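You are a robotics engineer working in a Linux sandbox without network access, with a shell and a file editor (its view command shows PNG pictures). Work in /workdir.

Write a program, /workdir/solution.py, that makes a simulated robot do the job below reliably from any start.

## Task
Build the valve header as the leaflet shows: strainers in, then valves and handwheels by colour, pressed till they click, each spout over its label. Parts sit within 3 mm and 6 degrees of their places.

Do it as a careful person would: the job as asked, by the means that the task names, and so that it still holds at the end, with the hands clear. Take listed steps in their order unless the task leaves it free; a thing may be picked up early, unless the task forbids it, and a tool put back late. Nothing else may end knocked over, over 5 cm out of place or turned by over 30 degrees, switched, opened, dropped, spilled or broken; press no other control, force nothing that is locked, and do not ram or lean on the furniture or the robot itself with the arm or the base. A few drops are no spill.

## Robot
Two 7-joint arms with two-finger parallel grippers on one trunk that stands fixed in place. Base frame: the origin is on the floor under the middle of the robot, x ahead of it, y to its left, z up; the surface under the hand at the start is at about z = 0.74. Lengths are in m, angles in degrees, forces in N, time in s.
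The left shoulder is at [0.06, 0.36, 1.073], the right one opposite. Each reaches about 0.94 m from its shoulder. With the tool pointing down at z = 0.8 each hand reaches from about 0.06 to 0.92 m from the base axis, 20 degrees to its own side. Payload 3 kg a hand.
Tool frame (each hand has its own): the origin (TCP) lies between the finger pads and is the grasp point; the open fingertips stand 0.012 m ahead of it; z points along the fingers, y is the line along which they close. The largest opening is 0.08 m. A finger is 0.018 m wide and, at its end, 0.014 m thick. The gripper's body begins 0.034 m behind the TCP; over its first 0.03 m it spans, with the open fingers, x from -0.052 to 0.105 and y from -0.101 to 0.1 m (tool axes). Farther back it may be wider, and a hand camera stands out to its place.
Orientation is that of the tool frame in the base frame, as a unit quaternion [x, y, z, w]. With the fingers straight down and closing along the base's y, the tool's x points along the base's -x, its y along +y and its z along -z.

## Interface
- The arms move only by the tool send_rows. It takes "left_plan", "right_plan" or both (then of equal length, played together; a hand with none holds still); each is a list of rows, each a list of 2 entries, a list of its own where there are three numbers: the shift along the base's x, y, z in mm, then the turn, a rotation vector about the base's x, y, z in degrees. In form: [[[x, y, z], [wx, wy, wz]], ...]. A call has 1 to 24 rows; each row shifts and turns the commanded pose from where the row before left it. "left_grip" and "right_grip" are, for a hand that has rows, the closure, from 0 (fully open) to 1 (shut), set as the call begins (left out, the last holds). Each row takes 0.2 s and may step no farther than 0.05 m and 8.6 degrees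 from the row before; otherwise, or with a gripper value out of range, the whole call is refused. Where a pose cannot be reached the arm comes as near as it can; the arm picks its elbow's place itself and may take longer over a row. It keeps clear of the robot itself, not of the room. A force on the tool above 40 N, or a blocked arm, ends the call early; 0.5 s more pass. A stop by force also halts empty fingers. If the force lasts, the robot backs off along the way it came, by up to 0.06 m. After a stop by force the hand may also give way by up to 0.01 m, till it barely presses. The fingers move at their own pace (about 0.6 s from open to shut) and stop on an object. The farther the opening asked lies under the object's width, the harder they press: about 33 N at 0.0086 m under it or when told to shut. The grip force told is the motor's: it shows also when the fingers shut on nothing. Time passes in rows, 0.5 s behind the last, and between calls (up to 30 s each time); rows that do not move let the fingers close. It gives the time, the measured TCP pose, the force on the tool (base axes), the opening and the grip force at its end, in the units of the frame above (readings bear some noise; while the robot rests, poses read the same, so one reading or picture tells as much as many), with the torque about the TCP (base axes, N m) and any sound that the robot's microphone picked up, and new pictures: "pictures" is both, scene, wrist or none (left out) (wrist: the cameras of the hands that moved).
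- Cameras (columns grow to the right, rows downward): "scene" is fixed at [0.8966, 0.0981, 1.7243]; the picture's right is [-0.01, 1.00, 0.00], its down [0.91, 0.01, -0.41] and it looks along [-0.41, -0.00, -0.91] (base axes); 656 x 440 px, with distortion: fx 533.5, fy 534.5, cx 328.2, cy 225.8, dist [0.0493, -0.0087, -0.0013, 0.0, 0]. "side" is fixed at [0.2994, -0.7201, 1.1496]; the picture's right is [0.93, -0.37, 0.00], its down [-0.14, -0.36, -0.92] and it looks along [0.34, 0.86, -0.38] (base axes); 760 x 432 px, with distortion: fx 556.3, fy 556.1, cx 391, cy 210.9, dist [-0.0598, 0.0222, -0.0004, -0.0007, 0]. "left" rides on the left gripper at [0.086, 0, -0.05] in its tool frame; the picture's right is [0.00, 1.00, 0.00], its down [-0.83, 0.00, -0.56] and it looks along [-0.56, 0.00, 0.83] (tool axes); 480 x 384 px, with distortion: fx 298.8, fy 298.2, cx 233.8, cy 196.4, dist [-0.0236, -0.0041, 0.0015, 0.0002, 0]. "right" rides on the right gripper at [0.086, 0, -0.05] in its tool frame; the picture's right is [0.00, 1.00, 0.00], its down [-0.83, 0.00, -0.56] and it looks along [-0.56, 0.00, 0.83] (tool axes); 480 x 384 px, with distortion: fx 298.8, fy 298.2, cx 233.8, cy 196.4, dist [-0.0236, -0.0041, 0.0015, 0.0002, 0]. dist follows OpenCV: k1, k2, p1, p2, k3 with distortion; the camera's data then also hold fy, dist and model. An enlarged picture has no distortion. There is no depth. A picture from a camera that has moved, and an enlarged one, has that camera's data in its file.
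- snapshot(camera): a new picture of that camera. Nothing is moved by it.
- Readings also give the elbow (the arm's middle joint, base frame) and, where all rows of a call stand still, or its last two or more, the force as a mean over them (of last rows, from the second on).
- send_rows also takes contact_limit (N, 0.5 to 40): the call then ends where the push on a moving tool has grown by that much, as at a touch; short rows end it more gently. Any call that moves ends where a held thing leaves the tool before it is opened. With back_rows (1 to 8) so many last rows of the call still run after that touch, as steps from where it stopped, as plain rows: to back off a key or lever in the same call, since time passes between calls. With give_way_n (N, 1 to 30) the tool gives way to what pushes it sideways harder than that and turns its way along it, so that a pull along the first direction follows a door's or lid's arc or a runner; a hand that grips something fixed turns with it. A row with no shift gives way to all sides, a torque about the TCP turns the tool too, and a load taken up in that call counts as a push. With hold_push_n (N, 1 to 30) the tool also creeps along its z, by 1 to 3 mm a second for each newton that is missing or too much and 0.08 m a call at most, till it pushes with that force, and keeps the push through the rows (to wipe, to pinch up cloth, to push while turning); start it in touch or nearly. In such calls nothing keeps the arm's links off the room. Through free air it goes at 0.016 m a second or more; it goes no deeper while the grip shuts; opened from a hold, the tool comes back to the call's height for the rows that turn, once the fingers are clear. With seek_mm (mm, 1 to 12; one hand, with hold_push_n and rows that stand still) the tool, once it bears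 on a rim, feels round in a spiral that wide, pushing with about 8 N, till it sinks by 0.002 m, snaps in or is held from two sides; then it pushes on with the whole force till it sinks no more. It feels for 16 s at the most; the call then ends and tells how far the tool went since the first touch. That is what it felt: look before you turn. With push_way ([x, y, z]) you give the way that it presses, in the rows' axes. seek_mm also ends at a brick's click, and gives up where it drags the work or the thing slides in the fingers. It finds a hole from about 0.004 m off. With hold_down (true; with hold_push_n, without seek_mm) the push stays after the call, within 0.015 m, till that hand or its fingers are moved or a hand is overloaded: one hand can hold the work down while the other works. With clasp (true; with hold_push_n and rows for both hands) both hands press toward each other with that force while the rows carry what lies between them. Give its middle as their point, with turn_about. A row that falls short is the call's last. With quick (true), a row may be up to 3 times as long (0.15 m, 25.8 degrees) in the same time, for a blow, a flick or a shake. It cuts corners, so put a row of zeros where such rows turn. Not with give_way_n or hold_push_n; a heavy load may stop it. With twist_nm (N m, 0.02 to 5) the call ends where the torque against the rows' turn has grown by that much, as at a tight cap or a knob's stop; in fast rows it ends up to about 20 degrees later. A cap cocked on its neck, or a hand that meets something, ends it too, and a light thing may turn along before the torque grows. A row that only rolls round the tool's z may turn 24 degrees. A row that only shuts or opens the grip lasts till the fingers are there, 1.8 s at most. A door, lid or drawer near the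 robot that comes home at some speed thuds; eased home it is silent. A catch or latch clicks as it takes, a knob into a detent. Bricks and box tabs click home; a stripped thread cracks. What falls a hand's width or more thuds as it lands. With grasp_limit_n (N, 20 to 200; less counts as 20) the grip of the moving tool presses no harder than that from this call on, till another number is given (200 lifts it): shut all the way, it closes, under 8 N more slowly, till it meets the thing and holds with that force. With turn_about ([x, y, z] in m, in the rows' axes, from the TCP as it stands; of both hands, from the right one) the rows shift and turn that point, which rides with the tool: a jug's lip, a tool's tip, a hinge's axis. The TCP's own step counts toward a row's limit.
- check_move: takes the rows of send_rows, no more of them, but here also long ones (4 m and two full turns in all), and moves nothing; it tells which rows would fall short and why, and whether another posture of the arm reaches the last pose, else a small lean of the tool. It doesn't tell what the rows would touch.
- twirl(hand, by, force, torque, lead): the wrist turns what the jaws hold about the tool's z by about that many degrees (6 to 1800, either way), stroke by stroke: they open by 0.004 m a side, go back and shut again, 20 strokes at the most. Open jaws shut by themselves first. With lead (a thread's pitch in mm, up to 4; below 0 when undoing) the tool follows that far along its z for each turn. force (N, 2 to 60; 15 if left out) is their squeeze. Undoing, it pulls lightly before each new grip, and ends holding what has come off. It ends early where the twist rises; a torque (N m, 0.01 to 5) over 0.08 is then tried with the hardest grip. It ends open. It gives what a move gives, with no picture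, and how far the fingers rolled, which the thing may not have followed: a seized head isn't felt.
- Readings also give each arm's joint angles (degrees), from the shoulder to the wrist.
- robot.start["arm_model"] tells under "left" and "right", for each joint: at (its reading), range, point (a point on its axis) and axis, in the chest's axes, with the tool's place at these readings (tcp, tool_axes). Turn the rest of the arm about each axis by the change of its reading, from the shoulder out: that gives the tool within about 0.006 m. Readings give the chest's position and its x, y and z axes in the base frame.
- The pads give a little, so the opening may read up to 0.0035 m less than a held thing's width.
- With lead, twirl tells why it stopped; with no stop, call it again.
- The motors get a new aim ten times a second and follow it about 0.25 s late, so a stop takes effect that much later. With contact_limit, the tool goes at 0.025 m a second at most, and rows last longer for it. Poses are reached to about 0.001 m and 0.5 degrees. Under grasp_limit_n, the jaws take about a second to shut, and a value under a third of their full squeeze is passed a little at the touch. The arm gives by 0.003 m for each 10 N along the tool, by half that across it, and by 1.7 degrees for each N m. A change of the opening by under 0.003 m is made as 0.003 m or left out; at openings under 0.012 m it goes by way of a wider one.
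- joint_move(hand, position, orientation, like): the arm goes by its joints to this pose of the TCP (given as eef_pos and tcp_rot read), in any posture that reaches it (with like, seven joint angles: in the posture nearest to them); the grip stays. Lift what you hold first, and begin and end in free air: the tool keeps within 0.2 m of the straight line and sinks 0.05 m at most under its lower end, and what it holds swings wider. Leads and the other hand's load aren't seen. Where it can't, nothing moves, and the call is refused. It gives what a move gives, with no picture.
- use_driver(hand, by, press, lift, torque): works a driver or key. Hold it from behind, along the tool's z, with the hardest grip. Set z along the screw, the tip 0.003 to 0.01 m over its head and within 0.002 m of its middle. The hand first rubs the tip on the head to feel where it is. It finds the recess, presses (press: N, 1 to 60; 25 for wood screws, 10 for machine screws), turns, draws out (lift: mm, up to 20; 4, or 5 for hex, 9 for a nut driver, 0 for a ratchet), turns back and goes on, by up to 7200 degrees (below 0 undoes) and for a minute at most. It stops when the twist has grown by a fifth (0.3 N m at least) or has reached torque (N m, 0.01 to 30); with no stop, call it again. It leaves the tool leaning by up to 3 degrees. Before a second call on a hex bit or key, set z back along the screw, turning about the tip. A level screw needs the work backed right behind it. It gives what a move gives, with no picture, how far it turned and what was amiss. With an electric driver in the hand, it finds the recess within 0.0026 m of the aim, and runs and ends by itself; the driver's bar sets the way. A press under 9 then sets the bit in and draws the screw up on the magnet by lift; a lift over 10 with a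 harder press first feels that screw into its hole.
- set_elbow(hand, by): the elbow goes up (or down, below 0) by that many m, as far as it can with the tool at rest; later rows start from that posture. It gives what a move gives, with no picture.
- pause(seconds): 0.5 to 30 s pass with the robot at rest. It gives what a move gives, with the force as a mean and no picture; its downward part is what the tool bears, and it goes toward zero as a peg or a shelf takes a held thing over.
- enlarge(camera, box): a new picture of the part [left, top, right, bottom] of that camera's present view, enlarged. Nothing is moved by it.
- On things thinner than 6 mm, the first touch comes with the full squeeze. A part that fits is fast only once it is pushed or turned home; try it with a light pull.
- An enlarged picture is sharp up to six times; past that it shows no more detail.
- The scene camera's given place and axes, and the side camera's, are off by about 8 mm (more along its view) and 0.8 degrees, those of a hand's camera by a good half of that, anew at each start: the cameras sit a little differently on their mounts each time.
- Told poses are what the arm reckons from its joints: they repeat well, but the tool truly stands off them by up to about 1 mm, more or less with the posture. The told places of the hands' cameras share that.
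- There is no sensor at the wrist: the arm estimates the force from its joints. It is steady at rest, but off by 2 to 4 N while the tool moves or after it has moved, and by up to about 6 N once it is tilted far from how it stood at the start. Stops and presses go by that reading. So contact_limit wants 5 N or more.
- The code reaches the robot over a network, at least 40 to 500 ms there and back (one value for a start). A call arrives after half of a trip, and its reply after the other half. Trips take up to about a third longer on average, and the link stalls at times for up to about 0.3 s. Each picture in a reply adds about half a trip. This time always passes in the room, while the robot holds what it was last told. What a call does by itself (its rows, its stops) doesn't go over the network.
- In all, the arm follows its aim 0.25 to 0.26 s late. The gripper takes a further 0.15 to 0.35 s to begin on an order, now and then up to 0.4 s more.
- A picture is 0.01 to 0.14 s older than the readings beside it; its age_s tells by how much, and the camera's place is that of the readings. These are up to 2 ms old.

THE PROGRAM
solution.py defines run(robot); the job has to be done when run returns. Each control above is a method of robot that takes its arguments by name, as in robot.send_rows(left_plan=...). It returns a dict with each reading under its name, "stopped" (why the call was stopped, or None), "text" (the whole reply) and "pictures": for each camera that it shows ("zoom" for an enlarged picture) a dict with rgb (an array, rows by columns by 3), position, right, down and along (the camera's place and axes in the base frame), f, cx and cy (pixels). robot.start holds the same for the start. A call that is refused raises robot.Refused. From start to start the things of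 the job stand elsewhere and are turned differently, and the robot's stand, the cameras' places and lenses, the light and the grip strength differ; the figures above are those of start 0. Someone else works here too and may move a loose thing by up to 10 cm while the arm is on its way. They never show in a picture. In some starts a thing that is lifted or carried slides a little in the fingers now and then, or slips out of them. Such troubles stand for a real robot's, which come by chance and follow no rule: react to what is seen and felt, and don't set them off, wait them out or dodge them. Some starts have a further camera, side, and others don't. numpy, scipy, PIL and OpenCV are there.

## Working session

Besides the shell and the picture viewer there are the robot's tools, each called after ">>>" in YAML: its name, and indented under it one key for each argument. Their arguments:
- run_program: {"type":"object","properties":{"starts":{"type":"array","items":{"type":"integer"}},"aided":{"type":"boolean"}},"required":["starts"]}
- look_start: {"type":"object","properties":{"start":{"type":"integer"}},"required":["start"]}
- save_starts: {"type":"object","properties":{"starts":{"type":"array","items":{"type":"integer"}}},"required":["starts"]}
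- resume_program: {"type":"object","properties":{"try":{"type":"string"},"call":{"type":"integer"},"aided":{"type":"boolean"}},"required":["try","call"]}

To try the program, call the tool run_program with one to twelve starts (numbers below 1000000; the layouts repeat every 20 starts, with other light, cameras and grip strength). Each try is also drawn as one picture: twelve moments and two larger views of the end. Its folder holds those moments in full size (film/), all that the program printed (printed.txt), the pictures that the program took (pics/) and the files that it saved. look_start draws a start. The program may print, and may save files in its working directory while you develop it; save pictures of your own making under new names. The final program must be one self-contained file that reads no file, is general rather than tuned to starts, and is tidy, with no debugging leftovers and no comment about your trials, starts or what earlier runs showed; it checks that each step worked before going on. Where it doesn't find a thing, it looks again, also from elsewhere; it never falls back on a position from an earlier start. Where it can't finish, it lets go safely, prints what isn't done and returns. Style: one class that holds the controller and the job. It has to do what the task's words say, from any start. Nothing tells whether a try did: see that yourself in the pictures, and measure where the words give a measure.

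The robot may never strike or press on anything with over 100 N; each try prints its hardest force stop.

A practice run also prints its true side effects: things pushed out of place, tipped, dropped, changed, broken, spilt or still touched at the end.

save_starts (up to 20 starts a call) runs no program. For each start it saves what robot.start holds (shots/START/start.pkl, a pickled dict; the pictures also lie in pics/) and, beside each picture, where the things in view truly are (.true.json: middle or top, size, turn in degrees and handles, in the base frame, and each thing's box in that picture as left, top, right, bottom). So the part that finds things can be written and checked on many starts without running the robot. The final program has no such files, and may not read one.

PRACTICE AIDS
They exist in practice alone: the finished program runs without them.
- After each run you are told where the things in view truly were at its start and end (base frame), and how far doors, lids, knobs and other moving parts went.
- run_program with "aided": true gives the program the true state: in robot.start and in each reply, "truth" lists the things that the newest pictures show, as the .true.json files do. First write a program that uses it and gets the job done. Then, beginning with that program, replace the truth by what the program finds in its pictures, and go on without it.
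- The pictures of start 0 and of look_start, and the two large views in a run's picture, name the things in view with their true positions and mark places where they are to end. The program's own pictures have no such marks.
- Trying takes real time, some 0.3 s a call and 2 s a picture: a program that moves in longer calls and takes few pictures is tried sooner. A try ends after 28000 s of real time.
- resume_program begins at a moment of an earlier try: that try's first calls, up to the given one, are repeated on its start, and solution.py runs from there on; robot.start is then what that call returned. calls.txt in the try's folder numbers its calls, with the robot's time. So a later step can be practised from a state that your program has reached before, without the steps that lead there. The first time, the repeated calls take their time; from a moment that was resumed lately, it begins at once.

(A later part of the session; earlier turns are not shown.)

>>> run_program:
  starts: [3,11,16]
  aided: true

```text
start 3: the program ran to its end; ended at 1322 s after 827 calls; force stops 0; side effects: none; picture: runs/032_start3/film.png
truly, at the start (base frame, m): copper header middle [0.612, 0.08, 0.778], turned -75.0 degrees; mesh strainer middle [0.681, -0.156, 0.764], turned -90.0 degrees; mesh strainer middle [0.681, -0.202, 0.764], turned -90.0 degrees; mesh strainer middle [0.681, -0.248, 0.764], turned -90.0 degrees; mesh strainer middle [0.681, -0.294, 0.764], turned -90.0 degrees; red push-fit valve middle [0.662, 0.335, 0.781], turned -90.0 degrees; red handwheel middle [0.623, -0.18, 0.753], turned -90.0 degrees; blue push-fit valve middle [0.572, 0.435, 0.781], turned -90.0 degrees; blue handwheel middle [0.557, -0.27, 0.753], turned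 -90.0 degrees; yellow push-fit valve middle [0.662, 0.435, 0.781], turned -90.0 degrees; yellow handwheel middle [0.623, -0.27, 0.753], turned -90.0 degrees; green push-fit valve middle [0.572, 0.335, 0.781], turned -90.0 degrees; green handwheel middle [0.557, -0.18, 0.753], turned -90.0 degrees; valve tray middle [0.615, 0.385, 0.747], turned -90.0 degrees; header leaflet middle [0.83, 0.089, 0.873], turned -91.0 degrees; handwheel tray middle [0.615, -0.225, 0.747], turned -90.0 degrees
truly, at the end (base frame, m): copper header middle [0.612, 0.08, 0.778], turned -75.0 degrees; mesh strainer middle [0.601, 0.201, 0.809], turned 44.0 degrees; mesh strainer middle [0.663, -0.03, 0.809], turned -74.0 degrees; mesh strainer middle [0.642, 0.046, 0.809], turned -74.0 degrees; mesh strainer middle [0.621, 0.123, 0.809], turned -73.0 degrees; red push-fit valve middle [0.662, 0.335, 0.781], turned -90.0 degrees; red handwheel middle [0.623, -0.18, 0.753], turned -90.0 degrees; blue push-fit valve middle [0.572, 0.435, 0.781], turned -90.0 degrees; blue handwheel middle [0.557, -0.27, 0.753], turned -90.0 degrees; yellow push-fit valve middle [0.662, 0.435, 0.781], turned -90.0 degrees; yellow handwheel middle [0.623, -0.27, 0.753], turned -90.0 degrees; green push-fit valve middle [0.572, 0.335, 0.781], turned -90.0 degrees; green handwheel middle [0.557, -0.18, 0.753], turned -90.0 degrees; valve tray middle [0.615, 0.385, 0.747], turned -90.0 degrees
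strainer 1: the strainer slipped out of the right hand
strainer 2: the strainer slipped out of the right hand
strainer 3: the strainer slipped out of the right hand
strainer 4 has to wait: the strainer is nowhere to be seen
Not done: valve 1, valve 2, valve 3, valve 4, wheel 1, wheel 2, wheel 3, wheel 4
calls 827 time 1322 cpu 340

start 11: the program ran to its end; ended at 1059 s after 485 calls; force stops 0; side effects: none; picture: runs/032_start11/film.png
truly, at the start (base frame, m): copper header middle [0.663, 0.168, 0.778], turned -83.0 degrees; mesh strainer middle [0.734, -0.062, 0.764], turned -93.0 degrees; mesh strainer middle [0.731, -0.108, 0.764], turned -93.0 degrees; mesh strainer middle [0.729, -0.154, 0.764], turned -93.0 degrees; mesh strainer middle [0.727, -0.2, 0.764], turned -93.0 degrees; red push-fit valve middle [0.712, 0.435, 0.781], turned -90.0 degrees; red handwheel middle [0.675, -0.083, 0.753], turned -93.0 degrees; blue push-fit valve middle [0.622, 0.535, 0.781], turned -90.0 degrees; blue handwheel middle [0.604, -0.17, 0.753], turned -93.0 degrees; yellow push-fit valve middle [0.712, 0.535, 0.781], turned -90.0 degrees; yellow handwheel middle [0.67, -0.173, 0.753], turned -93.0 degrees; green push-fit valve middle [0.622, 0.435, 0.781], turned -90.0 degrees; green handwheel middle [0.609, -0.08, 0.753], turned -93.0 degrees; handwheel tray middle [0.664, -0.128, 0.747], turned -93.0 degrees; valve tray middle [0.665, 0.485, 0.747], turned -90.0 degrees
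truly, at the end (base frame, m): copper header middle [0.662, 0.168, 0.778], turned -83.0 degrees; mesh strainer middle [0.677, 0.211, 0.809], turned 26.0 degrees; mesh strainer middle [0.696, 0.051, 0.809], turned -86.0 degrees; mesh strainer middle [0.687, 0.131, 0.809], turned -97.0 degrees; mesh strainer middle [0.668, 0.29, 0.809], turned 49.0 degrees; red push-fit valve middle [0.712, 0.435, 0.781], turned -90.0 degrees; red handwheel middle [0.675, -0.084, 0.753], turned -93.0 degrees; blue push-fit valve middle [0.622, 0.535, 0.781], turned -90.0 degrees; blue handwheel middle [0.604, -0.17, 0.753], turned -93.0 degrees; yellow push-fit valve middle [0.712, 0.535, 0.781], turned -90.0 degrees; yellow handwheel middle [0.67, -0.174, 0.753], turned -93.0 degrees; green push-fit valve middle [0.622, 0.435, 0.781], turned -90.0 degrees; green handwheel middle [0.609, -0.08, 0.753], turned -93.0 degrees; valve tray middle [0.665, 0.485, 0.747], turned -90.0 degrees
strainer 1: the strainer slipped out of the right hand
strainer 2: the strainer slipped out of the right hand
strainer 3: the strainer slipped out of the right hand
strainer 3 has to wait: there is no room to take the strainer
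strainer 4 has to wait: there is no room to take the strainer
strainer 3: something is in the right hand's way
strainer 3: something is in the right hand's way
strainer 3: something is in the right hand's way
strainer 3: something is in the left hand's way
strainer 3: something is in the right hand's way
strainer 3: something is in the left hand's way
strainer 4: the right hand did not get where it was sent: out of reach
strainer 4: the right hand did not get where it was sent: out of reach
strainer 4: something is in the right hand's way
strainer 4: the right hand did not get where it was sent: out of reach
strainer 4: the right hand did not get where it was sent: out of reach
strainer 4: the right hand did not get where it was sent: out of reach
strainer 4: something is in the right hand's way
strainer 4: the right hand did not get where it was sent: out of reach
Not done: valve 1, valve 2, valve 3, valve 4, wheel 1, wheel 2, wheel 3, wheel 4
calls 485 time 1059 cpu 82

start 16: the program ran to its end; ended at 700 s after 383 calls; force stops 0; side effects: none; picture: runs/032_start16/film.png
truly, at the start (base frame, m): copper header middle [0.67, 0.076, 0.778], turned -93.0 degrees; mesh strainer middle [0.731, -0.156, 0.764], turned -90.0 degrees; mesh strainer middle [0.731, -0.202, 0.764], turned -90.0 degrees; mesh strainer middle [0.731, -0.248, 0.764], turned -90.0 degrees; mesh strainer middle [0.731, -0.294, 0.764], turned -90.0 degrees; red push-fit valve middle [0.712, 0.335, 0.781], turned -90.0 degrees; red handwheel middle [0.673, -0.18, 0.753], turned -90.0 degrees; blue push-fit valve middle [0.622, 0.435, 0.781], turned -90.0 degrees; blue handwheel middle [0.607, -0.27, 0.753], turned -90.0 degrees; yellow push-fit valve middle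 [0.712, 0.435, 0.781], turned -90.0 degrees; yellow handwheel middle [0.673, -0.27, 0.753], turned -90.0 degrees; green push-fit valve middle [0.622, 0.335, 0.781], turned -90.0 degrees; green handwheel middle [0.607, -0.18, 0.753], turned -90.0 degrees; handwheel tray middle [0.665, -0.225, 0.747], turned -90.0 degrees; valve tray middle [0.665, 0.385, 0.747], turned -90.0 degrees; header leaflet middle [0.887, 0.088, 0.873], turned -90.0 degrees
truly, at the end (base frame, m): copper header middle [0.67, 0.076, 0.778], turned -93.0 degrees; mesh strainer middle [0.684, -0.045, 0.809], turned -92.0 degrees; mesh strainer middle [0.688, 0.036, 0.809], turned -85.0 degrees; mesh strainer middle [0.695, 0.195, 0.809], turned 114.0 degrees; mesh strainer middle [0.691, 0.115, 0.809], turned -93.0 degrees; red push-fit valve middle [0.712, 0.335, 0.781], turned -90.0 degrees; red handwheel middle [0.674, -0.18, 0.753], turned -90.0 degrees; blue push-fit valve middle [0.622, 0.435, 0.781], turned -90.0 degrees; blue handwheel middle [0.608, -0.27, 0.753], turned -90.0 degrees; yellow push-fit valve middle [0.712, 0.435, 0.781], turned -90.0 degrees; yellow handwheel middle [0.684, -0.228, 0.753], turned -92.0 degrees; green push-fit valve middle [0.622, 0.335, 0.781], turned -90.0 degrees; green handwheel middle [0.608, -0.18, 0.753], turned -90.0 degrees; valve tray middle [0.665, 0.385, 0.747], turned -90.0 degrees
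strainer 1: the strainer slipped out of the right hand
strainer 2: the strainer slipped out of the right hand
strainer 3: the strainer slipped out of the right hand
strainer 4: the strainer slipped out of the right hand
strainer 4 has to wait: there is no room to take the strainer
strainer 4: something is in the right hand's way
strainer 4: something is in the right hand's way
Not done: valve 1, valve 2, valve 3, valve 4, wheel 1, wheel 2, wheel 3, wheel 4
calls 383 time 700 cpu 55
```

```bash
cd /workdir; grep "DROP\|LIES.*tilt [1-9]" runs/032_start3/log.txt | cut -c1-90 | tail -2; awk '/install strainer 3 0/{f=1} f' runs/032_start3/log.txt | grep "WAY right\|AGAIN\|\] pick\|PRINT\|confirm 1.* 69[0-9].* -[89][0-9]\.\|confirm 1.* 70[0-9].* -[89][0-9]\.\|install" | cut -c1-150 | head -30; grep -c "search" runs/032_start3/log.txt; echo; grep -B3 "out of reach" runs/032_start11/log.txt | grep -v "^--" | cut -c1-135 | head -16
```

```text
[157 p61] DROP strainer None 671.0 -223.2 883.6 r -0.2 0.0 2.5
[159 p62]    LIES mesh strainer 679 -186 753 tilt 90 yaw 115.0
[200 p78] install strainer 3 0
[233 p107]   WAY right cost 6.6 room 6.9 yaw 24.0 pitch 0 hold 19 end False open 32 aside 0 high False
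[233 p107] pick left strainer None 0.75 661.7 -193.6 753.1 r -19.5 88.5 19.5 None 0
[238 p109]   AGAIN strainer None 0.78 678.6 -185.4 753.4 tilt 90 head 25
[250 p118]   AGAIN None
[283 p145]   WAY right cost 6.6 room 7.6 yaw 26.0 pitch 0 hold 19 end False open 32 aside 0 high False
[283 p145] pick left strainer None 0.56 655.8 -196.8 754.0 r -20.1 88.4 20.1 None 0
[288 p147]   AGAIN strainer None 0.81 678.6 -185.2 753.3 tilt 90 head -155
[300 p156]   AGAIN None
[323 p172] pick left strainer None 0.68 585.6 33.0 740.0 r -0.0 -0.0 0.0 None 0
[334 p182]   AGAIN None
[538 p348] PRINT strainer 4 has to wait: the strainer is nowhere to be seen
[538 p348] install strainer 3 -20
[575 p380]   WAY right cost 10.7 room 1.2 yaw 6.0 pitch 0 hold 28 end False open 32 aside 0 high False
[575 p380]   WAY right cost 10.7 room 1.2 yaw 6.0 pitch 0 hold 28 end False open 32 aside 0 high False
[575 p380]   WAY right cost 10.7 room 1.2 yaw 6.0 pitch 0 hold 28 end False open 32 aside 0 high False
[575 p380] pick right strainer None 0.51 682.2 -187.3 758.8 r 113.2 25.6 -113.2 None -20
[575 p380]   WAY right cost 10.7 room 1.2 yaw 6.0 pitch 0 hold 28 end False open 32 aside 0 high False
[583 p387]   AGAIN strainer None 0.61 678.3 -184.5 753.6 tilt 90 head -151
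[583 p387]   WAY right cost 6.7 room 6.3 yaw 30.0 pitch 0 hold 28 end False open 32 aside 0 high False
[583 p387]   WAY right cost 6.7 room 6.3 yaw 30.0 pitch 0 hold 28 end False open 32 aside 0 high False
[583 p387] pick left strainer None 0.61 694.8 -175.2 753.6 r 110.8 29.0 -110.8 None -20
[588 p389]   AGAIN strainer None 0.83 678.6 -185.3 753.6 tilt 90 head -155
[598 p396]   AGAIN None
[640 p429] pick left strainer None 0.68 585.8 33.2 739.7 r -0.0 -0.0 0.0 None -20
[651 p439]   AGAIN None
[767 p535]   WAY right cost 6.6 room 7.4 yaw 24.0 pitch 0 hold 19 end False open 32 aside 0 high False
[767 p535]   WAY right cost 6.6 room 7.4 yaw 24.0 pitch 0 hold 19 end False open 32 aside 0 high False
[767 p535] pick left strainer None 0.75 661.1 -194.1 754.2 r -19.6 88.4 19.6 None -20
[772 p537]   AGAIN strainer None 0.79 678.8 -185.4 753.4 tilt 90 head 25
62

[356 p124]       l 17 429.1 558.2 1018.2 yaw -0.1 pitch -0.3 F 1.0 -1.0 0.3 w 31.9  
[357 p124]       r 24 686.2 -139.3 889.7 yaw 3.0 pitch 0.2 F 0.3 0.1 0.6 w 32.5  
[358 p124]       r 12 743.0 -48.9 861.4 yaw 3.8 pitch 0.0 F 2.4 1.2 2.7 w 32.5  
[358 p124] PRINT strainer 4: the right hand did not get where it was sent: out of reach
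[376 p134] put_down right
[376 p134]   DOWN 422.0 205.7 761.2 yaw -28 pitch 2 part tilt 88
[377 p134]       r 23 593.2 63.0 875.8 yaw -8.6 pitch 1.0 F 1.2 -0.6 1.8 w 15.3  
[377 p134] PRINT strainer 4: the right hand did not get where it was sent: out of reach
[385 p136] put_down right
[385 p136]   DOWN 467.0 -94.3 761.5 yaw -52 pitch 2 part tilt 87
[386 p136]       r 13 469.0 -97.9 900.1 yaw -51.1 pitch 3.1 F 1.7 -2.8 -0.4 w 15.3  
[386 p136] PRINT strainer 4: the right hand did not get where it was sent: out of reach
[386 p136] put_down right
[386 p136]   DOWN 467.0 265.7 761.5 yaw -28 pitch 2 part tilt 87
[387 p136]       r 21 468.9 65.5 888.9 yaw -40.6 pitch 2.4 F 1.4 -0.1 1.8 w 15.3  
[387 p136] PRINT strainer 4: the right hand did not get where it was sent: out of reach
```

```bash
cd /workdir && sed -n '/^\[238 p109\]   AGAIN/,/^\[250 p118\]   AGAIN/p' runs/032_start3/log.txt | cut -c1-150; sed -n '/^\[358 p124\] PRINT/,$p' runs/032_start11/log.txt | grep -v "confirm\|zoomfit\|WAY left" | sed -n 1,62p | cut -c1-130; python3 rp.py 32_3 "[108,109,110,111,112,113]" 3
```

```text
[238 p109]   AGAIN strainer None 0.78 678.6 -185.4 753.4 tilt 90 head 25
[238 p109]   WAY left cost 4.1 room 2.6 yaw 20.0 pitch -28 hold 19 end False open 32 aside 0 high False
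[239 p109]       l 3 652.8 -162.2 855.1 yaw 20.3 pitch 0.1 F 0.0 0.5 0.6 w 32.0  
[240 p109]       l 24 653.1 -162.6 794.7 yaw 20.1 pitch 0.1 F 0.9 -0.8 0.3 w 32.0  
[241 p109]       l 10 652.7 -162.2 780.3 yaw 20.3 pitch 0.1 F 0.6 0.1 0.7 w 32.0  
[243 p111]     zoomfit strainer None 0.44 678.7 -185.2 753.3 tilt 90 head 25
[243 p111]     zoomfit strainer None 0.45 678.6 -185.2 753.4 tilt 90 head 25
[243 p111]   confirm 1 strainer None 0.33 678.8 -185.0 753.1 tilt 90 head 26 -> None 
[244 p112]     zoomfit strainer None 0.30 568.9 -178.5 772.1 tilt 0 head -0
[244 p112]   confirm 0 strainer None 0.39 568.8 -178.6 772.3 tilt 0 head -0 -> None 
[245 p113]     zoomfit strainer None 0.25 582.3 -189.8 770.7 tilt 0 head -0
[245 p113]   confirm 0 strainer None 0.37 582.4 -189.6 770.6 tilt 0 head 0 -> None 
[246 p114]     zoomfit strainer None 0.17 649.8 -187.6 762.5 tilt 0 head 0
[246 p114]   confirm 0 strainer None 0.36 648.0 -187.4 764.0 tilt 0 head -0 -> None 
[247 p115]     zoomfit strainer None 0.32 747.7 -114.6 748.6 tilt 90 head 179
[247 p115]     zoomfit strainer None 0.33 746.0 -114.5 748.4 tilt 90 head 179
[247 p115]   confirm 1 strainer None 0.37 748.1 -114.7 748.7 tilt 90 head -1 -> None 
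[248 p116]     zoomfit strainer None 0.24 680.4 -179.7 748.7 tilt 90 head 39
[248 p116]     zoomfit strainer None 0.27 679.6 -179.0 748.7 tilt 90 head 41
[248 p116]   confirm 1 strainer None 0.35 680.2 -179.5 748.9 tilt 90 head 40 -> None 
[249 p117]     zoomfit strainer None 0.20 656.9 -178.9 758.7 tilt 54 head -118
[249 p117]     zoomfit strainer None 0.21 656.6 -178.7 758.9 tilt 55 head -116
[249 p117]   confirm 1 strainer None 0.32 657.3 -178.7 758.2 tilt 54 head -117 -> None 
[250 p118]     zoomfit strainer None 0.10 713.7 -238.9 748.7 tilt 90 head 129
[250 p118]     zoomfit strainer None 0.13 717.1 -240.2 748.3 tilt 90 head -51
[250 p118]   confirm 1 strainer None 0.30 713.9 -238.7 748.5 tilt 90 head 129 -> None 
[250 p118]   AGAIN None
[358 p124] PRINT strainer 4: the right hand did not get where it was sent: out of reach
[358 p124]   WAY right cost 29.1 room -0.3 yaw 4.0 pitch 0 hold 19 end False open 32 aside 0 high True
[358 p124] pick right strainer None 0.55 762.3 -42.7 757.1 r 122.9 9.1 -122.9 None -20
[358 p124]   WAY right cost 29.1 room -0.3 yaw 4.0 pitch 0 hold 19 end False open 32 aside 0 high True
[359 p124]       r 3 743.5 -48.8 855.9 yaw 3.8 pitch -0.1 F 0.9 0.4 2.4 w 32.5  
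[367 p132]   AGAIN strainer None 0.82 740.1 -56.5 754.1 tilt 90 head -172
[367 p132]   WAY right cost 38.6 room -2.5 yaw 8.0 pitch 0 hold 19 end False open 32 aside 0 high True
[368 p132]       r 3 740.4 -58.7 855.1 yaw 7.8 pitch -0.1 F 2.1 0.6 0.4 w 32.5  
[369 p132]       r 24 740.4 -58.8 794.8 yaw 7.8 pitch -0.3 F 1.5 -1.4 1.4 w 32.5  
[370 p132]       r 7 740.5 -58.8 788.2 yaw 7.8 pitch -0.3 F 0.3 -0.6 3.8 w 32.5  
[372 p134]   AGAIN strainer None 0.93 740.8 -56.3 753.8 tilt 90 head -172
[373 p134]       r 3 740.5 -58.9 788.3 yaw 7.8 pitch -0.3 F 0.2 -0.8 3.9 w 32.5  
[374 p134]       r 15 741.4 -58.3 766.6 yaw 7.8 pitch -0.1 F 0.1 0.5 1.7 w 32.5  
[375 p134]       r 1 741.4 -58.3 767.1 yaw 7.8 pitch -0.3 F 1.4 0.5 4.0 w 15.3  
[376 p134]       r 16 741.2 -58.2 875.5 yaw 7.8 pitch -0.3 F 3.0 -0.2 1.4 w 15.3  
[376 p134] put_down right
[376 p134]   DOWN 422.0 205.7 761.2 yaw -28 pitch 2 part tilt 88
[377 p134]       r 23 593.2 63.0 875.8 yaw -8.6 pitch 1.0 F 1.2 -0.6 1.8 w 15.3  
[377 p134] PRINT strainer 4: the right hand did not get where it was sent: out of reach
[377 p134] put_down right
[377 p134]   DOWN 422.0 -34.3 761.2 yaw 137 pitch 2 part tilt 88
[378 p134]       r 24 452.7 -17.8 874.0 yaw 111.0 pitch 1.1 F 1.4 0.6 1.4 w 15.3  
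[379 p134]       r 7 422.3 -34.3 873.9 yaw 136.6 pitch 2.0 F 2.5 -0.7 4.1 w 15.3  
[381 p136]   HELD strainer 0.73 was 18.6 0.0 -13.4 r 126.8 -0.4 -127.4 now 18.0 -0.1 -13.7 r 125.6 -0.4 -128.7
[381 p136]   DOWN 422.0 -34.3 761.5 yaw -43 pitch 2 part tilt 87
[382 p136]       r 24 422.0 -34.3 873.9 yaw 35.7 pitch 0.2 F 1.4 -1.4 0.7 w 15.3  
[383 p136]       r 18 422.5 -34.3 841.7 yaw -43.0 pitch 1.9 F 1.3 -0.7 2.0 w 15.3  
[384 p136]       r 24 422.7 -35.7 800.4 yaw -42.5 pitch 2.4 F 1.0 -0.4 2.6 w 15.3  
[385 p136]       r 10 424.1 -36.8 793.3 yaw -42.6 pitch 2.9 F 3.0 1.3 1.5 w 15.3  
[385 p136] PRINT strainer 4: something is in the right hand's way
[385 p136] put_down right
[385 p136]   DOWN 467.0 -94.3 761.5 yaw -52 pitch 2 part tilt 87
[386 p136]       r 13 469.0 -97.9 900.1 yaw -51.1 pitch 3.1 F 1.7 -2.8 -0.4 w 15.3  
[386 p136] PRINT strainer 4: the right hand did not get where it was sent: out of reach
[386 p136] put_down right
[386 p136]   DOWN 467.0 265.7 761.5 yaw -28 pitch 2 part tilt 87
[387 p136]       r 21 468.9 65.5 888.9 yaw -40.6 pitch 2.4 F 1.4 -0.1 1.8 w 15.3  
[387 p136] PRINT strainer 4: the right hand did not get where it was sent: out of reach
[387 p136] put_down right
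[387 p136]   DOWN 467.0 145.7 761.5 yaw -34 pitch 2 part tilt 87
[388 p136]       r 7 468.9 69.4 888.8 yaw -40.1 pitch 2.9 F 0.9 -0.4 0.6 w 15.3  
[388 p136] PRINT strainer 4: the right hand did not get where it was sent: out of reach
[388 p136] put_down right
[388 p136]   DOWN 467.0 25.7 761.5 yaw -42 pitch 2 part tilt 87
[389 p136]       r 5 466.8 25.5 874.2 yaw -41.1 pitch 1.9 F 0.9 -1.9 2.8 w 15.1  
[391 p138]   HELD strainer 0.80 was 18.0 -0.1 -13.7 r 125.6 -0.4 -128.7 now 17.9 -0.0 -13.7 r 125.6 -0.3 -128.6
[391 p138]   DOWN 467.0 25.7 761.4 yaw -42 pitch 2 part tilt 87
[392 p138]       r 4 467.4 25.2 841.6 yaw -41.6 pitch 1.9 F 1.4 -0.4 2.5 w 15.1  
[393 p138]       r 24 467.8 24.0 829.6 yaw -41.1 pitch 2.4 F 0.7 -0.6 2.8 w 15.1  
[394 p138]       r 10 468.5 22.3 817.4 yaw -40.7 pitch 2.8 F 3.3 0.3 2.4 w 15.1  
[394 p138] PRINT strainer 4: something is in the right hand's way
[394 p138] put_down right
[394 p138]   DOWN 467.0 205.7 761.4 yaw -31 pitch 2 part tilt 87
[395 p138]       r 18 469.1 96.2 923.7 yaw -36.0 pitch 3.1 F 2.7 0.2 1.1 w 15.1  
[395 p138] PRINT strainer 4: the right hand did not get where it was sent: out of reach
[395 p138] put_down right
[395 p138]   DOWN 467.0 -34.3 761.4 yaw 134 pitch 2 part tilt 87
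[396 p138]       r 24 466.9 7.8 890.7 yaw 80.1 pitch 0.7 F 2.2 0.9 4.3 w 15.1  
[397 p138]       r 11 467.1 -34.3 875.3 yaw 133.2 pitch 1.9 F 1.5 -0.1 2.7 w 15.1  
[399 p140]   HELD strainer 0.76 was 17.9 -0.0 -13.7 r 125.6 -0.3 -128.6 now 17.9 -0.1 -14.2 r 125.4 -0.0 -128.5
[399 p140]   DOWN 467.0 -34.3 761.9 yaw 134 pitch 2 part tilt 87
[400 p140]       r 4 466.8 -33.9 842.5 yaw 133.7 pitch 1.9 F 1.3 -0.6 2.0 w 15.1  
```

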